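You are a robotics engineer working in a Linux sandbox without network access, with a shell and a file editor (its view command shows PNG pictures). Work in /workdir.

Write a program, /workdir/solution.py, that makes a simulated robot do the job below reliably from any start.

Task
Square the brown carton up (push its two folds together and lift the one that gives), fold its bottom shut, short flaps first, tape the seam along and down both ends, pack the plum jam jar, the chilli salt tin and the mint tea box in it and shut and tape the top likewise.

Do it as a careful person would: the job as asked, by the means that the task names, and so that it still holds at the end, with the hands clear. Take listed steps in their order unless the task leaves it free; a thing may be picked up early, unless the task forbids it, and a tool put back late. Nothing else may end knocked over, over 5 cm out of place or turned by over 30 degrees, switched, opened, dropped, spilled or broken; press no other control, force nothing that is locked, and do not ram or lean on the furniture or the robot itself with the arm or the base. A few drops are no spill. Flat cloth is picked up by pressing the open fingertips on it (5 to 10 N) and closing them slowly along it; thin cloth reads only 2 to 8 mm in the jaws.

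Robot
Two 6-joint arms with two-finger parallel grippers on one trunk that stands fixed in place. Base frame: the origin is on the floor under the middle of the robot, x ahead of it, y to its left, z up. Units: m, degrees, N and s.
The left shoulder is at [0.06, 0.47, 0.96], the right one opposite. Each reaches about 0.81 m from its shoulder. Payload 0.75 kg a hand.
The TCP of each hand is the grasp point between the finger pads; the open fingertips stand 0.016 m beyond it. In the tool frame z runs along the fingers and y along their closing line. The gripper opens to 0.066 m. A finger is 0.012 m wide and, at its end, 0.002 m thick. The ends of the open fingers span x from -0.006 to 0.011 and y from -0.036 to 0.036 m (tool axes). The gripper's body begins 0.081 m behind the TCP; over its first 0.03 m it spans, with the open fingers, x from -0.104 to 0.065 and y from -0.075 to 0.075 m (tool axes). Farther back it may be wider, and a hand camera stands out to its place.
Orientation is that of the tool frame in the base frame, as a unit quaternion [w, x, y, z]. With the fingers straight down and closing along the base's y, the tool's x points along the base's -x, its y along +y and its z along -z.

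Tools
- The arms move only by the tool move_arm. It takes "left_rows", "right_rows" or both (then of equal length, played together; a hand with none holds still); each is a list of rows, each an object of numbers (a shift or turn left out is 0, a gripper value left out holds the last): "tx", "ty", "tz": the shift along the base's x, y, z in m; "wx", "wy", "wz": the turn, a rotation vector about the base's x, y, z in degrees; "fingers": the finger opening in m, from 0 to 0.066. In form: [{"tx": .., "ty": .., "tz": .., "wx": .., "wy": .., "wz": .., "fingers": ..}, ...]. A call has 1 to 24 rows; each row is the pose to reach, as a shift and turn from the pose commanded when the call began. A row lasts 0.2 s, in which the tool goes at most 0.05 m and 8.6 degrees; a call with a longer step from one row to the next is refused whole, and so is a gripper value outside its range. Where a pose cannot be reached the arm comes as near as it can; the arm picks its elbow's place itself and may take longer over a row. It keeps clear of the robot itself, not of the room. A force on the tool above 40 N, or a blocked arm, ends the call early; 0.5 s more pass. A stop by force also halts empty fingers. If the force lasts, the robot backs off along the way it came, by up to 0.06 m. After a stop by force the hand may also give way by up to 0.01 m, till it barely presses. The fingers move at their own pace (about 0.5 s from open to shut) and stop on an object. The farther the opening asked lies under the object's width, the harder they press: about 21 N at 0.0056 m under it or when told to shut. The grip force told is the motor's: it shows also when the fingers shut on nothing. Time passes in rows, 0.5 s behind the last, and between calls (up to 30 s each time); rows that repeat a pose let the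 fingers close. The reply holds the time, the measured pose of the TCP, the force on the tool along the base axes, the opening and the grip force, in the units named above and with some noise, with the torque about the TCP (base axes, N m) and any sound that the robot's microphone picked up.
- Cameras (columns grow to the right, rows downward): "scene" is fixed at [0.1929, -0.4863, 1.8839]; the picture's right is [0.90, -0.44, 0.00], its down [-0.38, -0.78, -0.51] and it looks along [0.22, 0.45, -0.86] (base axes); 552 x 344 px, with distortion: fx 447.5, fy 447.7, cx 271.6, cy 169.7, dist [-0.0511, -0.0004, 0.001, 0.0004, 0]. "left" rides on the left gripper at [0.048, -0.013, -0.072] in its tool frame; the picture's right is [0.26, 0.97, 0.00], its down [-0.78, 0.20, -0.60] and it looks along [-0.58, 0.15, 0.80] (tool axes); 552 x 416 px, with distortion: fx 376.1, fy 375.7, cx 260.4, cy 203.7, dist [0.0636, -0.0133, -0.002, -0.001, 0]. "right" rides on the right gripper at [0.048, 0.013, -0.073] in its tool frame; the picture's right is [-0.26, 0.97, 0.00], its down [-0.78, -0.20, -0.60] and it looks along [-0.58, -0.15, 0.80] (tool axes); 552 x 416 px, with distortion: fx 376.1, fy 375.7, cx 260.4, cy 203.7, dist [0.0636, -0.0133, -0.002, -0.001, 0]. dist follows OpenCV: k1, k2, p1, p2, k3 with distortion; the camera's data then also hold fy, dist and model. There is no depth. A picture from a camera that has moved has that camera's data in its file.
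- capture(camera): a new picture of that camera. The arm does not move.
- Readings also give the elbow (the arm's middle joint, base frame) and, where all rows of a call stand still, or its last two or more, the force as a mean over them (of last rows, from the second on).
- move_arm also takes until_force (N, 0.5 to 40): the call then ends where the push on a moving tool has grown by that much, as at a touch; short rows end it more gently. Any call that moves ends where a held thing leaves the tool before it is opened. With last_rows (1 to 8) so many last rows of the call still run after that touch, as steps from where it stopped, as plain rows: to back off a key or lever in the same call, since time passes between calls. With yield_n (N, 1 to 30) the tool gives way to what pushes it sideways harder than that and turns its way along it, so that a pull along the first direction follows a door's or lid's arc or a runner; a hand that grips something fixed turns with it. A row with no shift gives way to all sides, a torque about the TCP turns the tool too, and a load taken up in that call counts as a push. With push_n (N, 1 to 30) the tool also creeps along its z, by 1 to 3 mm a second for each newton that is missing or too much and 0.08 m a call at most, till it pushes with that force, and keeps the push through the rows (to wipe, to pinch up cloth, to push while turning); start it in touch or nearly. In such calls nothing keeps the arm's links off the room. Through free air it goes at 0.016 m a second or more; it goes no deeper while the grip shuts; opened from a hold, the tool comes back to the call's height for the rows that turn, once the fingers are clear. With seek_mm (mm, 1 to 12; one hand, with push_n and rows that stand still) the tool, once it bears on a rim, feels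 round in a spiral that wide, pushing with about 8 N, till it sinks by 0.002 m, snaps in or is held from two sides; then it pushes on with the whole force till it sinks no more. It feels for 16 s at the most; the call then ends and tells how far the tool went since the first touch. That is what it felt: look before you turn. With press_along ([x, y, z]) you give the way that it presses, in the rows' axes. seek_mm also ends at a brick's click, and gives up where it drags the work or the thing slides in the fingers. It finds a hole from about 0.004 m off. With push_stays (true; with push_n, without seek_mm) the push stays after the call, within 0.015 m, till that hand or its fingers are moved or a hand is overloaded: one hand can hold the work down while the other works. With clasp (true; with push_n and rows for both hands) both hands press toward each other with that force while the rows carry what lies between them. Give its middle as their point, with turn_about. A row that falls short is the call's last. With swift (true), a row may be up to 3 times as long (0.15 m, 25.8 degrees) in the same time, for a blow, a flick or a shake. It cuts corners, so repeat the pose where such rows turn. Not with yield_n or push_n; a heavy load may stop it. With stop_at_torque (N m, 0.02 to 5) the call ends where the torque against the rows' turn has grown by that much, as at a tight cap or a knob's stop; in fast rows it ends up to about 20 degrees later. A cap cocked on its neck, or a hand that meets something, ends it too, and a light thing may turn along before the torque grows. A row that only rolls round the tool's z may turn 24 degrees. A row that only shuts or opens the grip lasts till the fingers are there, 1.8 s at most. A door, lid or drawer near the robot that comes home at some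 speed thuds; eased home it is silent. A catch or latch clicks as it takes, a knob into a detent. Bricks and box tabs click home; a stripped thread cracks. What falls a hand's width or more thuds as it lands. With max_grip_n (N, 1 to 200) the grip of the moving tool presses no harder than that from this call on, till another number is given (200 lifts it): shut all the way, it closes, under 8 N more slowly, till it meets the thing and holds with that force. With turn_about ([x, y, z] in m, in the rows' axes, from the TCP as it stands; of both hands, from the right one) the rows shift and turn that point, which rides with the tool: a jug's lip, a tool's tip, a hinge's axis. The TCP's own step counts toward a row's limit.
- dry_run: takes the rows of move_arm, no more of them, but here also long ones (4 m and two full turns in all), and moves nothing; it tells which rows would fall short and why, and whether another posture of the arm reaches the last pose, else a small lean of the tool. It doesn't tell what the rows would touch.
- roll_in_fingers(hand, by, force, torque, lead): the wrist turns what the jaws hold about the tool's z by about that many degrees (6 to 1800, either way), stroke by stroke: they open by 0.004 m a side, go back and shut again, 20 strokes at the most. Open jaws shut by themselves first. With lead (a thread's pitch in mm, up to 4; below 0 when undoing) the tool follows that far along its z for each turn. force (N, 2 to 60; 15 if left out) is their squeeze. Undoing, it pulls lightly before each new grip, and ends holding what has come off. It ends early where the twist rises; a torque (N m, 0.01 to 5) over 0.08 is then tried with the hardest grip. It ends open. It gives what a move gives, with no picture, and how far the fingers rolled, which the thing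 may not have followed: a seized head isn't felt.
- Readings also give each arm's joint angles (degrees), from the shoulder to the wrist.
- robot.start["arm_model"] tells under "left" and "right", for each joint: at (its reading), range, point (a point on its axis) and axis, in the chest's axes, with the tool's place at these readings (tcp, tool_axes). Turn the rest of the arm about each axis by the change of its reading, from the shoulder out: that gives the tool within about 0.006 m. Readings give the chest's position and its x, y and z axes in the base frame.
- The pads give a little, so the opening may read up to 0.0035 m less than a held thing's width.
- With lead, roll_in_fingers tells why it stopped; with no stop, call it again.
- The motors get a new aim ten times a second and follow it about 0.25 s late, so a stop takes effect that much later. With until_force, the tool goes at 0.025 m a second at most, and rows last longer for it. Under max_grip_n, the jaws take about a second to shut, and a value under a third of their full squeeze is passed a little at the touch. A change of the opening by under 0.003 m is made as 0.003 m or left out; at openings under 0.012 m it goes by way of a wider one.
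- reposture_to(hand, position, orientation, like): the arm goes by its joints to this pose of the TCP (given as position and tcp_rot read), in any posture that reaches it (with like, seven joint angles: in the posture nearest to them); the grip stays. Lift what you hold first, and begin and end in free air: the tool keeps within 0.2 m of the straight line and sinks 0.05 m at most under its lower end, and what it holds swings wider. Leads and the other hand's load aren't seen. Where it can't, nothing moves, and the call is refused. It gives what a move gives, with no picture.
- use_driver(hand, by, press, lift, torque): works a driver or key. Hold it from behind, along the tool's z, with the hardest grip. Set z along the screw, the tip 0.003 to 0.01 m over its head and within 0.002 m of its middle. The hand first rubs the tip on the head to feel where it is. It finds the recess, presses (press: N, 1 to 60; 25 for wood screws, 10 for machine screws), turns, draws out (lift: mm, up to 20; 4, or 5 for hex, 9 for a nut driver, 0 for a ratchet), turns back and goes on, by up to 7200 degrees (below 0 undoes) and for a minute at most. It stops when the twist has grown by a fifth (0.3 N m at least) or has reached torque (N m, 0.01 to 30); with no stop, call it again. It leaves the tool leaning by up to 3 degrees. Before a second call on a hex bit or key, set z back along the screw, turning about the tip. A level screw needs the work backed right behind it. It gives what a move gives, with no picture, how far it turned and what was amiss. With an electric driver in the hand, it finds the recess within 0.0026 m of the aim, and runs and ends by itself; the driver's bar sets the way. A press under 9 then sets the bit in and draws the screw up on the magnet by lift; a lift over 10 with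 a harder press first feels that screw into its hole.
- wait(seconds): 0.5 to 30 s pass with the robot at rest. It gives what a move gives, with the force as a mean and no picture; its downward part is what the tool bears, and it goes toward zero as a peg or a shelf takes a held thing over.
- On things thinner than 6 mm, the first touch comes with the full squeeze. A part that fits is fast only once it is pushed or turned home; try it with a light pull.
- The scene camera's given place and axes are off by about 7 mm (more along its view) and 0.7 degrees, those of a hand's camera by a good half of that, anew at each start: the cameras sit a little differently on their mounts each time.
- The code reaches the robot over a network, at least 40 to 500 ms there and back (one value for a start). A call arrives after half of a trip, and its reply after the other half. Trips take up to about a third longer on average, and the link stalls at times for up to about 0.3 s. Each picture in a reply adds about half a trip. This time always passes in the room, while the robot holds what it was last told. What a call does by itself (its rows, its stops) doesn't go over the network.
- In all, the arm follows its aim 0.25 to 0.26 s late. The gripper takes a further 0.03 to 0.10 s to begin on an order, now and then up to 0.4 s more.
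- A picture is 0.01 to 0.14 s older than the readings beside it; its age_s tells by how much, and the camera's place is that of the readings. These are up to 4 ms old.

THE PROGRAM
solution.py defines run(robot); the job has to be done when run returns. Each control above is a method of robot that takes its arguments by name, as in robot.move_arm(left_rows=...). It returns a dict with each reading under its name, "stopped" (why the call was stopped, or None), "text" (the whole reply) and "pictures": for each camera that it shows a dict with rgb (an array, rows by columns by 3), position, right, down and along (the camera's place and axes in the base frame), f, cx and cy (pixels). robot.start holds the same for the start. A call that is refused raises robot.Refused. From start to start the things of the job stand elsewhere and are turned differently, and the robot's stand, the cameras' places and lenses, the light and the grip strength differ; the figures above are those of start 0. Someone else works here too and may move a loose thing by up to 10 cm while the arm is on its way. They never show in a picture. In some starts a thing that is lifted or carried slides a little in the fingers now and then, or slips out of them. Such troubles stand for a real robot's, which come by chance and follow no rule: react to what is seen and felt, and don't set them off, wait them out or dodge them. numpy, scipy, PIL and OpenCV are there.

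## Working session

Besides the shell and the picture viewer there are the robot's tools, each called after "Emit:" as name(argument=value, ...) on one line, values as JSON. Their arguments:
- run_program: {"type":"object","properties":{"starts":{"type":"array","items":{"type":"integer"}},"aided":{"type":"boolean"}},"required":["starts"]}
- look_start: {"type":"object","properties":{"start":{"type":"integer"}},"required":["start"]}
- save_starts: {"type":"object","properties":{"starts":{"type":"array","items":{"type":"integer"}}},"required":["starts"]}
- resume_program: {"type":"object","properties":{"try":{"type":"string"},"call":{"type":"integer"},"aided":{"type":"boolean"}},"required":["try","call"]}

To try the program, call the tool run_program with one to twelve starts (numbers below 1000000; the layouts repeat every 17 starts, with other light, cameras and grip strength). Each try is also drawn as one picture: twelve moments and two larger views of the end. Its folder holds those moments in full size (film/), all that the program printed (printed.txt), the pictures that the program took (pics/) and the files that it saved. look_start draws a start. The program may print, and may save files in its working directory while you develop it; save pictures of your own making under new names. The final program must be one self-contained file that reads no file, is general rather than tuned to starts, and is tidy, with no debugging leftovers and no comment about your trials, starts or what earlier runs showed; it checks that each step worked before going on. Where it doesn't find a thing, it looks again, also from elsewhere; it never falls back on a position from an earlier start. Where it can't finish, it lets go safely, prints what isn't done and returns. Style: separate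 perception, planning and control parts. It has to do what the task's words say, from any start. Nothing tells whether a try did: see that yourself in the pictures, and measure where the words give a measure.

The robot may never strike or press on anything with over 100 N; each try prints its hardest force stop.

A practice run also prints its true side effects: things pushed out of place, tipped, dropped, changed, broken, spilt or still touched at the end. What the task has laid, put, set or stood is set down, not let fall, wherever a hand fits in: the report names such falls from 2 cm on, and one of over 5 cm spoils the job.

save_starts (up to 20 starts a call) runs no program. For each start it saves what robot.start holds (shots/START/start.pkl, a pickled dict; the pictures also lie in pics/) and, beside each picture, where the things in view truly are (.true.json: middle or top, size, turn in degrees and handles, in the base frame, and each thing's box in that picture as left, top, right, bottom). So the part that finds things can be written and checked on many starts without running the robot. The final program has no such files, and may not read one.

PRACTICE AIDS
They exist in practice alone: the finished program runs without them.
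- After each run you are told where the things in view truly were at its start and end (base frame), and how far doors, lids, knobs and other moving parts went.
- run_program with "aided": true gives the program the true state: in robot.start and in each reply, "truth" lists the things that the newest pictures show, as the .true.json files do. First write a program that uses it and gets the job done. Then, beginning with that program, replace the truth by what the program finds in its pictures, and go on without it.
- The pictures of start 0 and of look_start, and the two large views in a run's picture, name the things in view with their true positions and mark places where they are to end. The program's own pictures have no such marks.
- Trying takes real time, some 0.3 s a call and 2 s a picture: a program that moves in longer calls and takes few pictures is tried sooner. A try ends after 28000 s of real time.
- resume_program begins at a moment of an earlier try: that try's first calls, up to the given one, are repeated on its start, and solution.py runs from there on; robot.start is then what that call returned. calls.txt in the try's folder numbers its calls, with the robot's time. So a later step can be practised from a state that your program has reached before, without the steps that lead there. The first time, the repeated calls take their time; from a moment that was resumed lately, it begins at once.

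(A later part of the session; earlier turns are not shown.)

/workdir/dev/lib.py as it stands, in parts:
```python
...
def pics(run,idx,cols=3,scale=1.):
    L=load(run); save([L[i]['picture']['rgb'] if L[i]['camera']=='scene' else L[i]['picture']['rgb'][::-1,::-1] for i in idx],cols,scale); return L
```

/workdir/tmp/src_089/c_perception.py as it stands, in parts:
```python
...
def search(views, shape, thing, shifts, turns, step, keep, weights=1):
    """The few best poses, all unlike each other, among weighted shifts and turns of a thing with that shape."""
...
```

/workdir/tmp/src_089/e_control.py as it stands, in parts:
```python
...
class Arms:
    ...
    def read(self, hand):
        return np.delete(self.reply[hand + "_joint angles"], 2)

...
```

View /workdir/runs/089_start265/film.png

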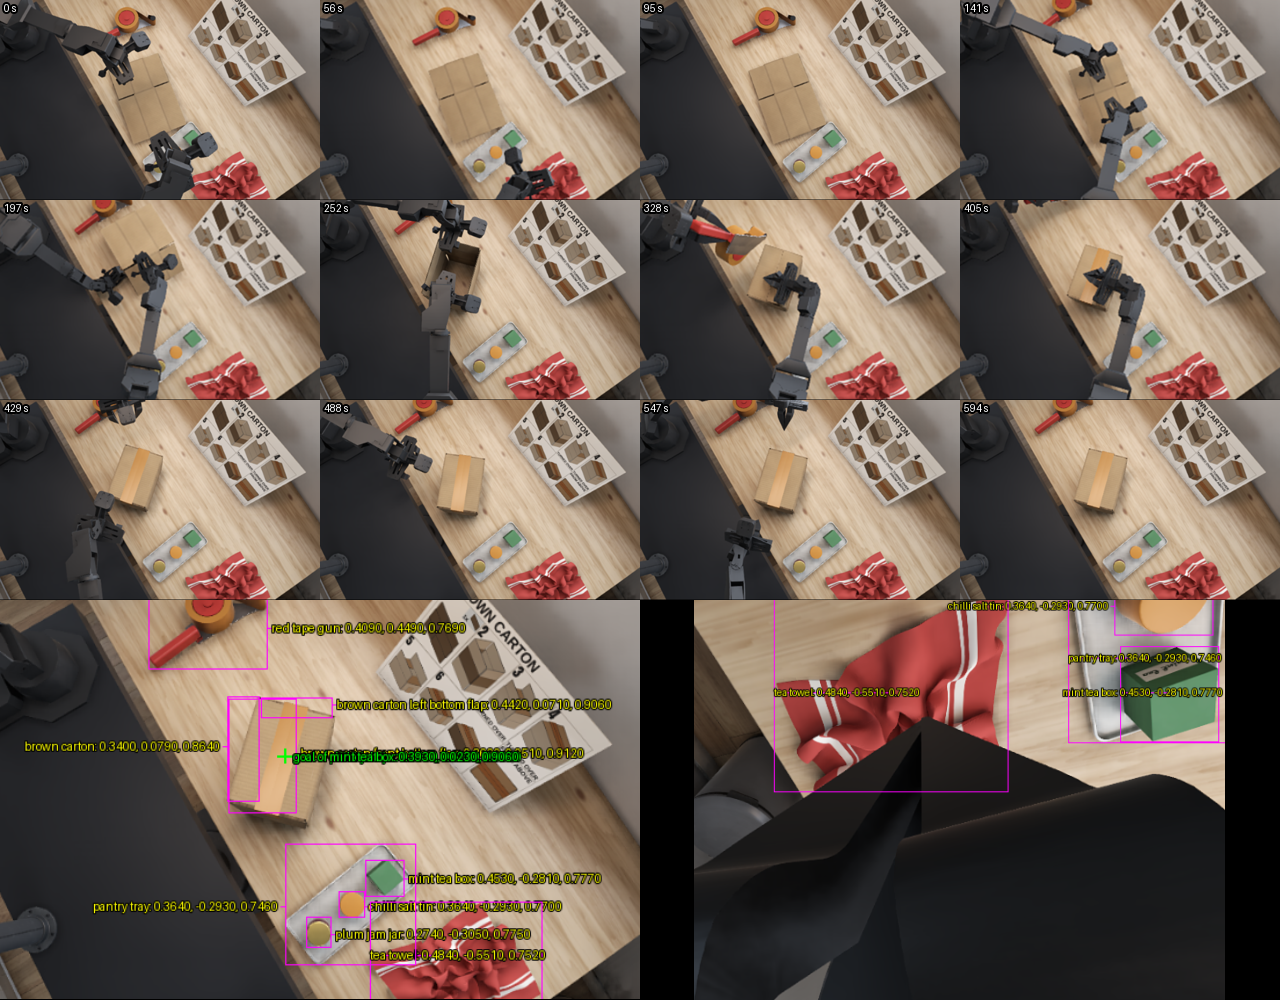

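```bash
cd /workdir && grep -l "centre_carton follow" runs/08[0-9]*/dev.txt; for f in $(grep -l "centre_carton follow" runs/08[4-9]*/dev.txt | grep -v 265 | tail -3); do echo $f; grep "centre_carton follow" $f | head -10 | cut -c1-150; done; awk '/> .* turn_over pic/{f=1} f' runs/089_start265/dev.txt | grep "centre_carton follow" | sed -n 11,22p | cut -c1-150
```

```text
runs/083_start10/dev.txt
runs/083_start11/dev.txt
runs/083_start12/dev.txt
runs/083_start14/dev.txt
runs/083_start16/dev.txt
runs/083_start5/dev.txt
runs/083_start8/dev.txt
runs/089_start265/dev.txt
runs/089_start267/dev.txt
runs/089_start267/dev.txt
   753 centre_carton follow n3 L lack[2 0 7] F[6 -3 -1] w0 R lack[0 -2 -1] F[-2 -1 1] w0   
   757 centre_carton follow n3 L lack[2 1 -1] F[6 4 -2] w0 R lack[0 2 3] F[-6 -8 1] w0  | [406 -6 790] -41.4 upr -3 [90 90 90 90] 
   758 centre_carton follow n1 L lack[3 -0 1] F[8 3 -2] w0 R lack[-0 0 3] F[-5 -7 -2] w0  | [407 -5 790] -41.6 upr -3 [90 90 90 90] 
   759 centre_carton follow n2 L lack[2 2 -1] F[10 0 -2] w0 R lack[1 3 3] F[-6 -8 1] w0  | [407 -4 790] -41.6 upr -3 [90 90 90 90] 
   760 centre_carton follow n2 L lack[4 2 0] F[9 0 -2] w0 R lack[0 4 3] F[-6 -9 1] w0  | [409 -2 790] -41.8 upr -3 [90 90 90 90] 
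   761 centre_carton follow n2 L lack[3 2 -0] F[9 -0 -2] w0 R lack[-0 3 3] F[-6 -8 1] w0  | [412 2 790] -42.0 upr -3 [90 90 90 90] 
   762 centre_carton follow n2 L lack[2 2 -1] F[9 1 -1] w0 R lack[0 3 3] F[-6 -9 1] w0  | [413 4 790] -41.8 upr -3 [90 90 90 90] 
   763 centre_carton follow n1 L lack[2 2 -4] F[5 3 2] w0 R lack[2 0 2] F[-6 -7 2] w0  | [414 5 790] -42.0 upr -3 [90 90 90 90] 
   764 centre_carton follow n3 L lack[0 -1 -4] F[-4 3 1] w0 R lack[-1 1 1] F[2 2 -2] w0   
   765 centre_carton follow n3 L lack[2 0 -1] F[-0 -0 -1] w0 R lack[-1 1 2] F[1 3 -2] w0   
   323 centre_carton follow n3 L lack[2 1 3] F[-8 3 -1] w0 R lack[-0 -0 1] F[-2 -2 2] w0   
   325 centre_carton follow n3 L lack[1 3 -5] F[-4 7 -0] w0 R lack[0 1 1] F[-5 -6 1] w0  | [392 21 864] -46.9 bot 0 [93 93 90 90] 
   326 centre_carton follow n1 L lack[1 2 -1] F[12 0 -1] w0 R lack[-1 1 1] F[-5 -4 -2] w0  | [393 22 864] -46.7 bot 0 [93 93 90 90] 
   327 centre_carton follow n1 L lack[0 2 -2] F[8 2 -1] w0 R lack[-1 1 1] F[-4 -6 0] w0  | [393 23 864] -46.5 bot 0 [93 93 90 90] 
   328 centre_carton follow n1 L lack[-0 3 -3] F[11 -1 0] w0 R lack[-1 1 2] F[-5 -7 2] w0   
   329 centre_carton follow n1 L lack[-0 3 -2] F[10 0 0] w0 R lack[-0 1 2] F[-4 -6 0] w0   
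   330 centre_carton follow n1 L lack[-1 3 -3] F[11 -0 -1] w0 R lack[-1 1 1] F[-5 -6 0] w0  | [394 23 864] -46.9 bot 0 [93 93 90 90] 
   331 centre_carton follow n1 L lack[-0 2 -4] F[2 5 2] w0 R lack[-0 -1 0] F[-3 -4 1] w0  | [394 24 864] -47.1 bot 0 [93 93 90 90] 
   332 centre_carton follow n3 L lack[-2 -3 -4] F[-7 3 0] w0 R lack[-1 0 -0] F[3 2 -1] w0  | [393 23 864] -46.7 bot 0 [93 93 90 90] 
   333 centre_carton follow n3 L lack[1 -3 -3] F[2 -0 -1] w0 R lack[1 1 -0] F[-0 2 -1] w0   
   350 centre_carton follow n3 L lack[0 1 -2] F[-2 1 1] w0 R lack[0 0 1] F[-0 -3 2] w0  | [393 23 864] -46.7 bot 0 [93 93 90 90] 
   352 centre_carton follow n3 L lack[2 2 -1] F[2 7 0] w0 R lack[-0 1 2] F[-6 -8 1] w0  | [392 22 864] -46.9 bot 0 [93 93 90 90] 
```

```bash
cd /workdir && sed -n '430,476p' runs/089_start267/dev.txt | cut -c1-200; python - <<'E'
exec(open('/workdir/dev/lib.py').read())
L=pics('089_start267',[134,135,160,161,149,150],3)
print([(i,L[i]['camera']) for i in range(130,162)])
E
```

```text
> 436 t=697 close_top/close/tape_far_end pic 128
   437 tape_far_end roll n7 L lack[2 3 2] w21.9 roller [-1 99 10] TRUE [0 95 11] lean 37 tilt 90 t6 0.43 push[0 0 -10]  !rip
   438 tape_far_end roll n6 L lack[-1 -3 5] w21.9 roller [-3 119 5] TRUE [0 121 2] lean 41 tilt 90 t6 -0.24 push[0 0 -5]  
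   439 tape_far_end roll n14 L lack[1 -1 2] w21.8 roller [-3 127 -10] TRUE [2 128 -13] lean 57 tilt 90 t6 -0.25 push[0 0 -1]  
   440 tape_far_end roll n3 L lack[5 7 -2] w23.0 roller [-2 110 -3] TRUE [2 122 -19] lean 56 tilt 90 t6 -0.54 push[0 -8 0]  
> 440 t=706 close_top/close/tape_far_end/lay pic 128
   441 lay roll n1 L lack[6 7 -2] w23.0 roller [-2 109 -3] TRUE [3 122 -20] lean 56 tilt 90 t6 -0.53 push[-0 -8 0]  
   442 lay roll n6 L lack[5 7 -4] w23.0 roller [-1 109 -34] TRUE [5 122 -53] lean 56 tilt 90 t6 -0.52 push[-0 -8 0]  
   443 lay roll n4 L lack[4 5 7] w23.0 roller [3 115 -16] TRUE [11 129 -34] lean 54 tilt 90 t6 -0.27 push[0 -0 -3]  !snap, rip
   444 lay roll n4 L lack[7 10 3] w23.5 roller [3 106 -8] TRUE [7 122 -28] lean 55 tilt 90 t6 -0.81 push[-0 -10 0]  !snap, rip
   445 lay roll n6 L lack[6 11 -3] w23.6 roller [6 106 -34] TRUE [8 121 -55] lean 55 tilt 91 t6 -0.68 push[-0 -10 0]  !rip, snap, rip
   446 tape_far_end roll n9 L lack[2 4 3] w23.6 roller [-2 103 -41] TRUE [7 123 -59] lean 43 tilt 91 t6 -0.41 push[0 -4 -0]  !snap
   447 tape_far_end roll n4 L lack[-1 -2 3] w23.5 roller [-1 150 -42] TRUE [8 173 -56] lean 29 tilt 91 t6 -0.18 push[0 0 0]  
   448 tape_far_end roll n6 L lack[-1 -2 4] w23.5 roller [-2 165 37] TRUE [8 190 26] lean 24 tilt 91 t6 -0.21 push[0 0 0]  
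   449 close shift n6 R lack[2 -0 1] w0.0 roller [-2 165 39] TRUE [9 191 27] lean 24 tilt 91 t6 -0.18 push[0 0 0]  
   450 close shift n2 R lack[1 -2 2] w0.0 roller [-2 165 39] TRUE [9 190 28] lean 24 tilt 91 t6 -0.18 push[0 0 0]  
> 450 t=722 close_top/close/put_gun pic 128
   451 put_gun travel n21 L lack[-0 1 1] F[5 -2 -3] w23   
   452 put_gun travel n12 L lack[3 1 3] F[-5 0 -4] w23   
   453 put_gun move n2 L lack[1 -1 1] F[-0 -1 -3] w23   
   454 put_gun move n8 L lack[-3 3 -5] F[-0 -1 0] w22   
   455 put_gun move n9 L lack[-1 2 -2] F[1 -0 1] w22   
   456 put_gun move n1 L lack[-1 1 -1] F[1 -0 1] w22   
> 456 t=737 close_top/close/put_gun/release_handle pic 128
   457 release_handle grip n1 L lack[1 -0 -0] F[0 -0 1] w50   
   458 release_handle shift n5 L lack[0 0 0] F[-1 1 -2] w50   
   459 put_gun move n2 L lack[-0 -1 1] F[0 1 -3] w50   
  = tape gun pics 128.. shares [0.93] cpu 0.2 found [696 328 769] -20.2 true [698 322 769] -21.0 
> 461 t=741 close_top/close/lacking_tape pic 130
   462 approach travel n21 L lack[-2 -6 1] F[-2 2 0] w66 R lack[-4 -3 1] F[3 4 -1] w66  | [394 15 790] -41.0 upr -3 [90 90 90 90] 
   463 approach travel n21 L lack[-0 -2 2] F[-1 1 0] w66 R lack[-2 -0 -0] F[1 2 -1] w66   
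   464 approach travel n18 L lack[-0 -2 1] F[-3 1 -1] w66 R lack[-1 0 -1] F[1 4 -1] w66   
> 464 t=756 close_top/close/lacking_tape/see_shut pic 130
  = carton pics 130.. shares [0.75, 0.32] cpu 1.1 found [394 15 790] -40.7 upr -2 [90 90 90 90] true [394 14 790] -41.2 upr -3 [90 90 90 90] 
  = find_bare {'near end': 0, 'far end': 1, 'near half': 0, 'far half': 0}
TROUBLE close tape is lacking at the far end
> 470 t=756 let_go pic 136
> 470 t=756 let_go/note_losses pic 136
   471 let_go shift n5 L lack[2 -0 1] F[1 0 -2] w66 R lack[-1 -1 -1] F[-0 0 -2] w66  | [394 14 790] -41.2 upr -3 [90 90 90 90] 
   472 let_go shift n2 L lack[2 0 1] F[-1 0 -2] w66   
   473 let_go shift n2 R lack[0 0 -0] F[-1 1 -1] w66   
> 475 t=766 close_top pic 136
> 475 t=766 close_top/close pic 136
> 475 t=766 close_top/close/see_shut pic 136
  = carton pics 136.. shares [0.5, 0.59, 0.5, 0.58, 0.58] cpu 2.4 found [395 14 790] -40.7 upr -2 [90 90 45 48] true None 
> 478 t=766 close_top/close/centre_carton pic 139
> 478 t=766 close_top/close/shut_top pic 139
[(130, 'scene'), (131, 'left'), (132, 'right'), (133, 'scene'), (134, 'left'), (135, 'right'), (136, 'scene'), (137, 'left'), (138, 'right'), (139, 'scene'), (140, 'left'), (141, 'scene'), (142, 'left'), (143, 'scene'), (144, 'left'), (145, 'scene'), (146, 'left'), (147, 'scene'), (148, 'left'), (149, 'right'), (150, 'right'), (151, 'scene'), (152, 'left'), (153, 'scene'), (154, 'left'), (155, 'right'), (156, 'scene'), (157, 'left'), (158, 'right'), (159, 'scene'), (160, 'left'), (161, 'right')]
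```

View /workdir/tmp/m.png

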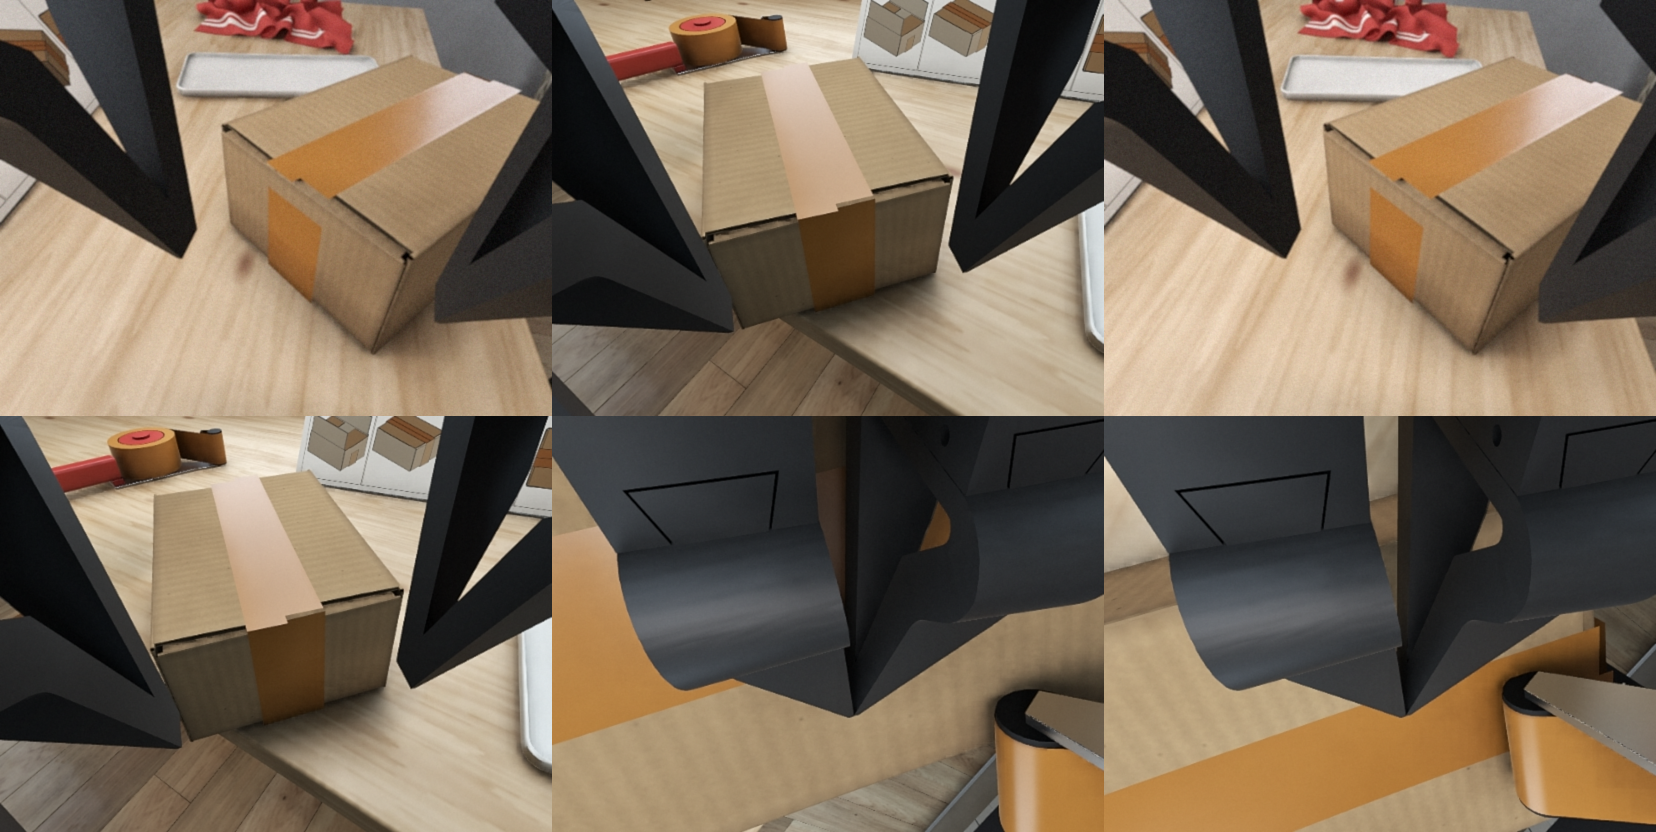

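```bash
cd /workdir && awk '/^def find_carton/,0' src/c_perception2.py
```

```text
def find_carton(views, carton, radius):
    """The carton within that many metres of where it was, and how sure that is. Farther off, it may be bent too."""
    far = radius > NEARBY
    turn, keep = (40, 4) if far else (8, 2)
    if carton.attitude == "flat":
        guesses = search_near(views, flat_shape, carton, radius, turn, keep)
        return best_fit(fit_pose(views, flat_shape, guess, (12, 8, 6, 4)) for guess in guesses)
    guesses = search_near(views, carton_shape, carton, radius, turn, keep)
    for shear in vec(-22, 0, 22) - carton.shear:
        if far and abs(shear) > 8 and carton.attitude != "upright" and not carton.taped:
            guesses += search_near(views, carton_shape, bent(carton, np.eye(8)[3] * shear), radius, turn, 1)
    fits = [fit_carton(views, guess) for guess in guesses]
    if far and best_fit(fits)[1] < SURE + 0.03 and any(carton.play):
        fits += [fit_carton(views, replace(guess, play=np.where(carton.play, 48, 0))) for guess in (carton, best_fit(fits)[0])]
    return best_fit(fits)


def find_roller(view, roller, axes):
    """The roller, by the leading half of its black end, level with where it is thought to be; and how sure that is."""
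    rim = np.array([rz(turn) @ X for turn in range(-170, 11, 12)]) @ axes.T
    light = view.log.mean(2)
    for radius, step, width in ((0.022, 0.002, 0.0022), (0.004, 0.0005, 0.001)):
        places = roller + shifts_within(radius, step)
        inner, outer = (view.camera.project(places[:, None] - 0.026 * axes[:, 2] + rim * (0.011 + side * width))
                        for side in (-1, 1))
        seen = sample(light, inner) > 1
        scores = (np.clip((sample(light, outer) - sample(light, inner)) / 0.7, 0, 1) * seen).mean(1)
        roller = places[scores.argmax()]
    return roller, scores.max()


def find_seam(view, carton):
    """The shut carton, moved onto its dark seam and its inner edge in a close view; and how sure that is."""
    def lines(turn, across):
        line = np.outer(np.arange(-0.09, 0.09, 0.004), rz(turn) @ Y) + vec(across, -0.02, 0)
        sideways = np.add.outer(shifts, (-0.0012, 0, 0.0012))[..., None, None] * X
        pixels = view.camera.project(carton.on_top(0, 0) + (line + sideways) @ carton.axes.T)
        return np.moveaxis(sample(view.log, pixels), 1, 0), sample(view.free, pixels).min(1) > 0.99

    shifts, fits = np.arange(-0.02, 0.02, 0.0003), []
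    for turn in np.arange(-6, 6.1, 0.5):
        (before, on, after), _ = lines(turn, 0)
        seam = np.clip((np.minimum(before, after) - on).mean(-1) / 0.3, 0, 1).sum(1)
        (before, _, after), seen = lines(turn, -HALF_SHORT + 0.0005)
        edge = (np.clip(np.linalg.norm(after - before, axis=-1) / 0.25, 0, 1) * seen).sum(1)
        scores = seam + 0.6 * edge
        middle = carton.point(*vec(shifts[scores.argmax()], -0.02, 0) + rz(turn) @ Y * 0.02)
        fits.append((replace(carton, centre=middle, yaw=carton.yaw + turn), scores.max() / 12))
    return best_fit(fits)


def find_bare(views, carton):
    """How many spots in each part of the tape's path have the colour of the card beside it, in all views of them."""
    wall, depths = HALF_LONG + BOARD / 2, (0.018, 0.03, 0.042)
    parts = {"near end": [(-wall, -depth) for depth in depths], "far end": [(wall, -depth) for depth in depths],
             "near half": [(-along, 0) for along in np.arange(0.01, 0.1, 0.02)],
             "far half": [(along, 0) for along in np.arange(0.01, 0.1, 0.02)]}
    body = Box(carton.centre, carton.axes, vec(HALF_SHORT, HALF_LONG, LONG_CREASE))

    def unlike(view, points):
        colours = sample(view.log, view.camera.project(points)).reshape(2, 2, 2, 3).mean(2)
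        change = colours[:, 0] - colours[:, 1]
        return (np.linalg.norm(np.diff(change), axis=1) + 0.2 * np.abs(change.mean(1))).min()

    def bare(spot):
        points = np.array([carton.on_top(side * across, *spot) for side in (-1, 1) for across in (0.008, 0.014, 0.036, 0.042)])
        return max((unlike(view, points) for view in views if view.sees(points, [body]).all()), default=1) < 0.032

    return {part: sum(map(bare, spots)) for part, spots in parts.items()}


class Eyes:
    """Takes pictures and knows the errors of the cameras."""

    def __init__(self, robot, arms):
        self.robot, self.arms = robot, arms
        self.fixed = [SCENE]            # the fixed cameras with a useful view of the table
        self.errors = {name: np.zeros(len(spread)) for name, spread in ERROR_SPREAD.items()}

    def view(self, name, hiding=SIDE):
        picture = self.robot.capture(camera=name)["pictures"][name]
        parts = [part for hand in hiding for part in self.arms.parts(hand)]
        return View(name, picture, None if name == SCENE else self.arms.read(name), self.errors[name], parts)

    def views(self, hands):
        return [self.view(name) for name in (*self.fixed, *hands)]
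```

```bash
cd /workdir && sed -n '/^def moved_to/,/^def holding_ends/p' src/d_planning2.py; grep "centre_carton follow" runs/083_start10/dev.txt | head -9 | cut -c1-150; cat > dev/far.py <<'E'
import re,sys,glob
rows=[]
for f in sorted(sum([glob.glob(f'/workdir/runs/{p}*/dev.txt') for p in sys.argv[1:]],[])):
    L=open(f).read().split('\n')
    for i,l in enumerate(L):
        if l.startswith('>') and l.split(' pic')[0].endswith('tape_far_end'):
            B=[x for x in L[i+1:i+9] if ' roll ' in x][:7]
            def g(x):
                m=re.search(r'w([\d.]+) roller \[(\S+) (\S+) (\S+)\] (?:TRUE \[(\S+) (\S+) (\S+)\])?',x)
                return [float(v) if v else None for v in m.groups()]+['rip' in x]
            try: G=[g(x) for x in B]
            except Exception: continue
            if len(G)<6 or G[3][4] is None or G[0][4] is None or G[1][4] is None: continue
            rows.append((G[3][6],f.split('/')[-2][:3]+'_'+f.split('start')[-1][:3],'T' if 'close_top' in l else 'B','top',G[0][4:6],int(G[0][7]),G[1][5:7],int(G[1][7]),'wall w',G[3][0],'pried',120.5-G[3][2],'model z',G[3][3],'true',G[3][4:7],'rips',[int(x[7]) for x in G[2:6]]))
rows.sort()
import numpy as np
for r in rows[:14]+rows[-6:]: print(*r[1:])
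P=np.array([(r[11],r[13]-r[15][2]) for r in rows]); c=np.polyfit(*P.T,1); print(len(P),c,np.std(P[:,1]-np.polyval(c,P[:,0])),np.percentile(P[:,0],[0,10,50,90,100]))
print('no rip at first press',[(r[1],r[15][2]) for r in rows if not any(r[17][:2])])
print('no rip in last two top moves',[(r[1],r[4],r[6]) for r in rows if not r[5] and not r[7]])
E
python dev/far.py 084 085 086 087 088 089 | cut -c1-400
```

```text
def moved_to(carton, place, share, height):
    """The carton so far on its way to a place, with its middle at that height."""
    centre = carton.centre + (place.centre - carton.centre) * share
    return replace(carton, centre=vec(*centre[:2], height), yaw=carton.yaw + wrap(place.yaw - carton.yaw) * share)


def standing_up(carton):
    """Steps that lift the lying carton, tip it and set it down bottom up, and the carton as it then stands."""
    lifted = replace(carton, centre=vec(0.45, min(carton.centre[1], 0.04), 0.885))
    stood = Carton(vec(0.345, 0, MIDDLE_HEIGHT["bottom up"]), 0, "bottom up", carton.shear)
    steps = [pinching(replace(carton, centre=carton.centre + 0.03 * Z), 0, 0.0)]
    steps += [pinching(moved_to(lifted, stood, share, 0.885 + 0.007 * sind(180 * share)), 90 * share, 0.0)
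              for share in np.linspace(0, 1, 10)]
    return steps, stood


def spinning(carton):
    """Steps that carry the standing carton by its flaps to the work place."""
    low = MIDDLE_HEIGHT["bottom up"] - 0.001
    way = [(share, low + 0.011) for share in np.linspace(0, 1, 7)] + [(1, low)]
    return [pinching_from_above(moved_to(carton, WORK, *point), 0.0) for point in way]


def holding_ends(carton, gap):
   331 centre_carton follow n3 L lack[-0 0 -1] F[7 -3 -1] w0 R lack[2 -1 -0] F[-1 -2 1] w0   
   335 centre_carton follow n3 L lack[1 1 1] F[12 0 -2] w0 R lack[1 -1 3] F[-6 -8 0] w0  | [365 40 790] -53.2 upr -2 [-2 0 -21 -27] 
   336 centre_carton follow n1 L lack[1 -0 3] F[6 4 -2] w0 R lack[0 -1 5] F[-6 -5 -2] w0  | [365 40 790] -53.6 upr -2 [-2 0 -21 -27] 
   337 centre_carton follow n2 L lack[-0 1 0] F[11 1 -2] w0 R lack[1 -3 1] F[-4 0 -2] w0  | [364 41 790] -52.6 upr -2 [-2 0 -21 -27] 
   338 centre_carton follow n2 L lack[-1 -1 0] F[10 2 -0] w0 R lack[0 -3 0] F[-2 -0 -2] w0  | [364 42 790] -49.5 upr -2 [-2 0 -21 -27] 
   339 centre_carton follow n2 L lack[0 -1 1] F[9 2 -2] w0 R lack[1 -2 -0] F[-3 -1 -2] w0  | [362 40 790] -46.5 upr -2 [-2 0 -21 -27] 
   340 centre_carton follow n2 L lack[-1 -1 0] F[10 2 -2] w0 R lack[-1 -1 -0] F[-2 0 -3] w0  | [360 39 790] -43.5 upr -2 [-2 0 -21 -27] 
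   341 centre_carton follow n1 L lack[-0 -0 -1] F[2 4 0] w0 R lack[-1 -1 0] F[-2 -2 2] w0  | [360 38 790] -43.3 upr -2 [-2 0 -21 -27] 
   342 centre_carton follow n3 L lack[-0 -3 2] F[-5 2 1] w0 R lack[-2 -1 2] F[2 2 -2] w0  | [358 36 790] -43.1 upr -2 [-1 0 -21 -27] 
084_182 B top [-1.0, 86.0] 0 [103.0, 11.0] 0 wall w 23.5 pried 15.5 model z -6.0 true [-1.0, 121.0, -28.0] rips [0, 1, 0, 0]
084_182 T top [2.0, 84.0] 0 [101.0, 11.0] 0 wall w 23.5 pried 11.5 model z -2.0 true [-1.0, 123.0, -26.0] rips [0, 0, 0, 0]
089_260 B top [-3.0, 84.0] 0 [102.0, 12.0] 0 wall w 23.8 pried 12.5 model z -3.0 true [-1.0, 122.0, -25.0] rips [0, 1, 0, 0]
089_260 T top [-5.0, 81.0] 1 [98.0, 12.0] 0 wall w 23.4 pried 12.5 model z -4.0 true [-5.0, 120.0, -25.0] rips [0, 0, 1, 1]
084_182 T top [-7.0, 84.0] 0 [97.0, 11.0] 0 wall w 23.5 pried 10.5 model z -3.0 true [2.0, 120.0, -22.0] rips [0, 1, 0, 1]
088_171 B top [8.0, 87.0] 0 [103.0, 12.0] 0 wall w 23.2 pried 9.5 model z -4.0 true [16.0, 121.0, -21.0] rips [0, 0, 0, 0]
088_171 B top [10.0, 89.0] 0 [101.0, 12.0] 1 wall w 23.2 pried 10.5 model z -3.0 true [15.0, 120.0, -21.0] rips [0, 0, 0, 0]
088_171 T top [-1.0, 82.0] 0 [104.0, 11.0] 0 wall w 23.2 pried 9.5 model z -6.0 true [6.0, 120.0, -21.0] rips [0, 1, 0, 1]
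089_267 B top [-8.0, 94.0] 1 [120.0, -1.0] 0 wall w 23.0 pried 12.5 model z -6.0 true [-9.0, 121.0, -20.0] rips [0, 0, 0, 0]
089_267 T top [0.0, 95.0] 1 [121.0, 2.0] 0 wall w 23.0 pried 10.5 model z -3.0 true [2.0, 122.0, -19.0] rips [0, 0, 0, 0]
084_186 B top [-3.0, 87.0] 0 [103.0, 11.0] 1 wall w 22.4 pried 5.5 model z -5.0 true [-4.0, 122.0, -18.0] rips [0, 1, 1, 1]
089_262 T top [-2.0, 92.0] 1 [119.0, 3.0] 0 wall w 23.0 pried 11.5 model z -2.0 true [5.0, 120.0, -18.0] rips [0, 1, 0, 1]
084_175 B top [0.0, 91.0] 1 [120.0, -3.0] 0 wall w 22.4 pried 6.5 model z -4.0 true [2.0, 120.0, -17.0] rips [0, 0, 1, 0]
084_186 T top [9.0, 85.0] 0 [101.0, 11.0] 1 wall w 22.6 pried 6.5 model z -5.0 true [10.0, 120.0, -17.0] rips [0, 1, 1, 1]
089_184 B top [1.0, 97.0] 1 [116.0, 2.0] 0 wall w 22.0 pried 6.5 model z -5.0 true [5.0, 120.0, -9.0] rips [0, 1, 0, 1]
089_201 B top [3.0, 93.0] 1 [115.0, 6.0] 0 wall w 22.1 pried 7.5 model z 0.0 true [5.0, 120.0, -9.0] rips [0, 1, 0, 1]
088_180 T top [-1.0, 87.0] 0 [104.0, 11.0] 1 wall w 21.8 pried 3.5 model z -2.0 true [3.0, 120.0, -8.0] rips [0, 1, 1, 1]
089_267 T top [-52.0, 121.0] 0 [124.0, -1.0] 0 wall w 22.1 pried 14.5 model z -2.0 true [-49.0, 116.0, -5.0] rips [0, 0, 0, 0]
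084_180 T top [-10.0, -121.0] 0 [-121.0, -4.0] 0 wall w 21.7 pried 29.5 model z 0.0 true [-2.0, -150.0, -4.0] rips [1, 0, 0, 0]
089_267 T top [-66.0, 115.0] 0 [123.0, 2.0] 0 wall w 21.8 pried 23.5 model z 3.0 true [-58.0, 104.0, 5.0] rips [0, 0, 0, 0]
63 [0.19213667 8.58344385] 4.763507779373074 [ 3.5  4.5  6.5 12.3 29.5]
no rip at first press [('084_182', -26.0), ('089_260', -25.0), ('088_171', -21.0), ('088_171', -21.0), ('089_267', -20.0), ('089_267', -19.0), ('084_175', -17.0), ('089_262', -16.0), ('089_265', -16.0), ('089_267', -5.0), ('089_267', 5.0)]
no rip in last two top moves [('084_182', [-1.0, 86.0], [103.0, 11.0]), ('084_182', [2.0, 84.0], [101.0, 11.0]), ('089_260', [-3.0, 84.0], [102.0, 12.0]), ('084_182', [-7.0, 84.0], [97.0, 11.0]), ('088_171', [8.0, 87.0], [103.0, 12.0]), ('088_171', [-1.0, 82.0], [104.0, 11.0]), ('089_267', [-52.0, 121.0], [124.0, -1.0]), ('084_180', [-10.0, -121.0], [-121.0, -4.0]), ('089_267', [-66.0, 115.0], [12
```

```bash
cd /workdir && cat > dev/far2.py <<'E'
import re,sys,glob
import numpy as np
R=[]
for f in sorted(sum([glob.glob(f'/workdir/runs/{p}*/dev.txt') for p in sys.argv[1:]],[])):
    L=open(f).read().split('\n')
    for i,l in enumerate(L):
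        if l.startswith('>') and l.split(' pic')[0].endswith('tape_far_end'):
            def g(x):
                m=re.search(r'w([\d.]+) roller \[(\S+) (\S+) (\S+)\] TRUE \[(\S+) (\S+) (\S+)\]',x)
                return [float(v) for v in m.groups()]+['rip' in x]
            try:
                P=[g(x) for x in L[i-12:i] if ' lay roll ' in x][-2:]; G=[g(x) for x in L[i+1:i+9] if ' roll ' in x][:4]
            except Exception: continue
            if abs(G[0][4])>15 or G[0][5]<50: continue
            R.append((f.split('/')[-2][:3]+'_'+f.split('start')[-1][:3]+('T' if 'close_top' in l else 'B'),P[0],P[1],*G))
R.sort(key=lambda r:r[3][5])
for r in R[::2]: print(r[0],*[f'| w{x[0]} m {x[2]:.0f} {x[3]:.0f} t {x[5]:.0f} {x[6]:.0f} {"R" if x[7] else "-"}' for x in r[1:]])
A=np.array([[r[3][2],r[3][3],r[3][0],1] for r in R]); y=np.array([r[3][5] for r in R])
for cols in ([3],[0,3],[0,1,3],[0,2,3],[0,1,2,3]):
    c=np.linalg.lstsq(A[:,cols],y,rcond=None)[0]; print(cols,c.round(2),np.std(y-A[:,cols]@c).round(2))
E
python dev/far2.py 084 085 086 087 088 089 | cut -c1-220
```

```text
089_260T | w22.1 m 70 10 t 57 12 R | w22.4 m 86 8 t 71 11 - | w22.4 m 98 5 t 81 12 R | w22.4 m 113 5 t 98 12 - | w21.8 m 126 -12 t 125 -16 - | w23.4 m 108 -4 t 120 -25 -
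084_182T | w21.8 m 70 12 t 63 11 R | w22.1 m 86 10 t 75 11 R | w22.4 m 98 8 t 84 11 - | w22.4 m 112 6 t 101 11 - | w21.8 m 126 -10 t 125 -14 - | w23.5 m 109 -2 t 123 -26 -
089_260B | w22.1 m 70 11 t 61 11 R | w22.1 m 86 9 t 76 10 R | w22.8 m 100 5 t 84 11 - | w22.4 m 114 6 t 102 12 - | w21.8 m 129 -10 t 129 -14 - | w23.8 m 108 -3 t 122 -25 R
084_182B | w21.8 m 72 12 t 68 11 R | w22.1 m 84 10 t 79 11 R | w22.4 m 98 6 t 86 10 - | w22.1 m 111 7 t 103 11 - | w21.8 m 125 -9 t 127 -13 - | w23.5 m 105 -6 t 121 -28 R
088_171B | w21.8 m 72 10 t 65 12 R | w22.0 m 86 9 t 75 11 R | w22.4 m 101 5 t 87 12 - | w22.2 m 114 6 t 103 12 - | w21.8 m 126 -8 t 124 -8 - | w23.2 m 111 -4 t 121 -21 -
084_175B | w21.7 m 71 12 t 68 11 R | w21.7 m 83 10 t 77 11 R | w22.0 m 98 7 t 88 10 R | w22.0 m 113 7 t 105 11 - | w21.7 m 126 -11 t 127 -14 - | w22.0 m 114 -4 t 122 -16 R
088_179T | w21.7 m 74 12 t 73 11 R | w21.7 m 85 11 t 81 11 - | w22.0 m 96 7 t 88 10 R | w22.0 m 111 6 t 101 11 - | w21.7 m 127 -10 t 122 -8 - | w22.0 m 116 -5 t 121 -13 R
089_184T | w21.7 m 70 10 t 65 12 R | w21.7 m 84 9 t 80 11 R | w21.7 m 97 7 t 89 11 - | w21.7 m 110 7 t 104 11 R | w21.7 m 127 -12 t 124 -9 - | w22.0 m 115 -6 t 120 -12 R
089_173T | w21.7 m 71 12 t 70 12 R | w21.7 m 82 11 t 83 11 R | w21.9 m 95 9 t 90 12 - | w21.9 m 111 8 t 106 11 R | w21.7 m 128 -10 t 128 -12 - | w22.1 m 115 -5 t 120 -13 R
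084_178T | w21.8 m 70 11 t 68 12 R | w21.8 m 87 10 t 84 11 R | w21.8 m 97 8 t 91 11 R | w21.8 m 118 -1 t 119 0 - | w21.8 m 128 -10 t 126 -9 - | w22.1 m 114 -5 t 122 -14 R
088_173T | w21.7 m 69 11 t 69 12 R | w21.8 m 82 10 t 80 11 - | w21.9 m 98 7 t 91 11 R | w21.7 m 118 -2 t 120 -2 - | w21.7 m 126 -11 t 128 -13 - | w21.9 m 113 -5 t 120 -13 R
089_176T | w21.6 m 74 11 t 73 12 R | w21.9 m 85 11 t 80 11 - | w22.1 m 98 8 t 91 11 R | w21.9 m 117 2 t 119 1 - | w21.6 m 127 -11 t 127 -12 - | w22.5 m 112 -2 t 119 -13 R
089_265B | w21.8 m 70 11 t 68 11 R | w21.9 m 86 9 t 80 11 R | w22.2 m 100 6 t 91 11 R | w21.8 m 118 1 t 118 1 - | w21.8 m 126 -10 t 128 -12 - | w22.9 m 109 -2 t 120 -16 -
084_174B | w21.7 m 72 11 t 69 12 R | w21.7 m 85 10 t 82 11 - | w21.7 m 98 8 t 92 11 R | w21.7 m 119 1 t 118 2 - | w21.7 m 129 -9 t 127 -7 - | w22.1 m 115 -6 t 121 -14 R
088_170T | w21.6 m 72 11 t 67 12 R | w21.6 m 85 10 t 82 11 R | w21.9 m 99 8 t 92 11 R | w21.9 m 116 5 t 111 9 - | w21.6 m 128 -10 t 126 -8 - | w21.9 m 116 -6 t 120 -11 R
089_173B | w21.7 m 71 12 t 70 12 R | w21.7 m 82 12 t 83 11 R | w21.9 m 98 9 t 92 11 R | w21.9 m 115 7 t 111 10 - | w21.7 m 125 -9 t 127 -11 - | w22.1 m 114 -6 t 120 -15 R
089_262T | w21.8 m 70 11 t 66 12 R | w21.8 m 86 10 t 81 11 R | w22.1 m 99 7 t 92 11 R | w22.1 m 117 4 t 119 3 - | w21.8 m 126 -9 t 127 -11 - | w23.0 m 109 -2 t 120 -18 R
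084_180B | w21.7 m 71 11 t 66 12 R | w21.7 m 85 10 t 82 11 R | w21.8 m 99 7 t 93 11 R | w21.8 m 119 2 t 115 4 - | w21.7 m 127 -9 t 124 -8 - | w22.1 m 116 -4 t 121 -12 R
088_204T | w21.8 m 69 11 t 67 11 R | w21.8 m 83 10 t 77 11 R | w21.8 m 100 8 t 93 11 R | w21.8 m 118 3 t 114 3 - | w21.8 m 128 -11 t 125 -10 - | w22.1 m 117 -5 t 120 -11 R
089_262B | w21.8 m 72 9 t 67 11 R | w21.8 m 87 8 t 80 12 R | w21.8 m 101 6 t 93 12 R | w22.1 m 114 6 t 108 11 - | w21.8 m 127 -10 t 128 -10 - | w22.7 m 110 -3 t 120 -16 -
089_264T | w21.7 m 72 11 t 71 10 R | w21.7 m 85 10 t 82 11 R | w21.7 m 99 8 t 93 11 R | w21.7 m 111 7 t 106 10 - | w21.7 m 128 -11 t 126 -11 - | w22.2 m 116 -5 t 120 -12 R
088_172T | w21.6 m 71 11 t 70 11 R | w21.8 m 85 11 t 78 12 R | w21.8 m 102 8 t 94 11 R | w21.8 m 117 3 t 117 3 - | w21.6 m 128 -10 t 126 -10 - | w22.1 m 117 -5 t 121 -12 R
088_180B | w21.7 m 73 10 t 71 11 R | w21.7 m 84 11 t 82 11 R | w21.7 m 98 8 t 94 11 R | w21.7 m 118 6 t 118 6 - | w21.7 m 128 -10 t 128 -9 - | w22.3 m 115 -3 t 119 -10 R
089_267B | w21.8 m 70 11 t 71 12 R | w21.9 m 86 11 t 87 11 R | w22.1 m 99 8 t 94 11 R | w21.8 m 118 0 t 120 -1 - | w21.8 m 127 -8 t 130 -11 - | w23.0 m 108 -6 t 121 -20 -
084_178B | w21.8 m 73 10 t 73 12 R | w21.8 m 86 10 t 83 11 - | w21.8 m 99 8 t 95 11 R | w21.8 m 119 -0 t 115 2 - | w21.8 m 127 -8 t 128 -7 - | w22.1 m 114 -6 t 121 -14 R
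088_177T | w21.7 m 70 8 t 66 12 R | w21.7 m 87 8 t 82 11 R | w21.7 m 100 6 t 95 11 R | w21.7 m 118 -1 t 118 0 - | w21.7 m 126 -12 t 127 -9 - | w22.2 m 114 -4 t 120 -10 R
089_261B | w21.6 m 72 11 t 71 11 R | w21.6 m 86 11 t 84 11 R | w21.6 m 99 9 t 95 10 R | w21.6 m 118 2 t 117 2 - | w21.6 m 127 -18 t 126 -18 - | w22.3 m 115 -3 t 120 -10 R
089_267T | w21.9 m 75 11 t 73 11 R | w21.9 m 86 11 t 84 10 R | w21.9 m 99 10 t 95 11 R | w21.9 m 119 5 t 121 2 - | w21.8 m 127 -10 t 128 -13 - | w23.0 m 110 -3 t 122 -19 -
088_185T | w21.7 m 72 12 t 71 11 R | w21.7 m 83 11 t 81 11 R | w21.7 m 99 10 t 96 10 R | w21.7 m 120 2 t 118 1 - | w21.7 m 125 -10 t 126 -11 - | w22.0 m 115 -3 t 119 -11 R
088_204B | w21.8 m 73 11 t 72 11 R | w21.8 m 85 11 t 84 11 - | w21.8 m 100 9 t 97 10 R | w21.8 m 118 0 t 118 1 - | w21.8 m 127 -8 t 127 -7 - | w22.1 m 114 -4 t 121 -13 R
[3] [91.38] 3.75
[0, 3] [0.92 1.11] 3.46
[0, 1, 3] [  1.26   1.96 -48.23] 2.46
[0, 2, 3] [  1.18 -11.09 218.27] 1.94
[0, 1, 2, 3] [  1.27   0.86  -8.52 146.36] 1.75
```

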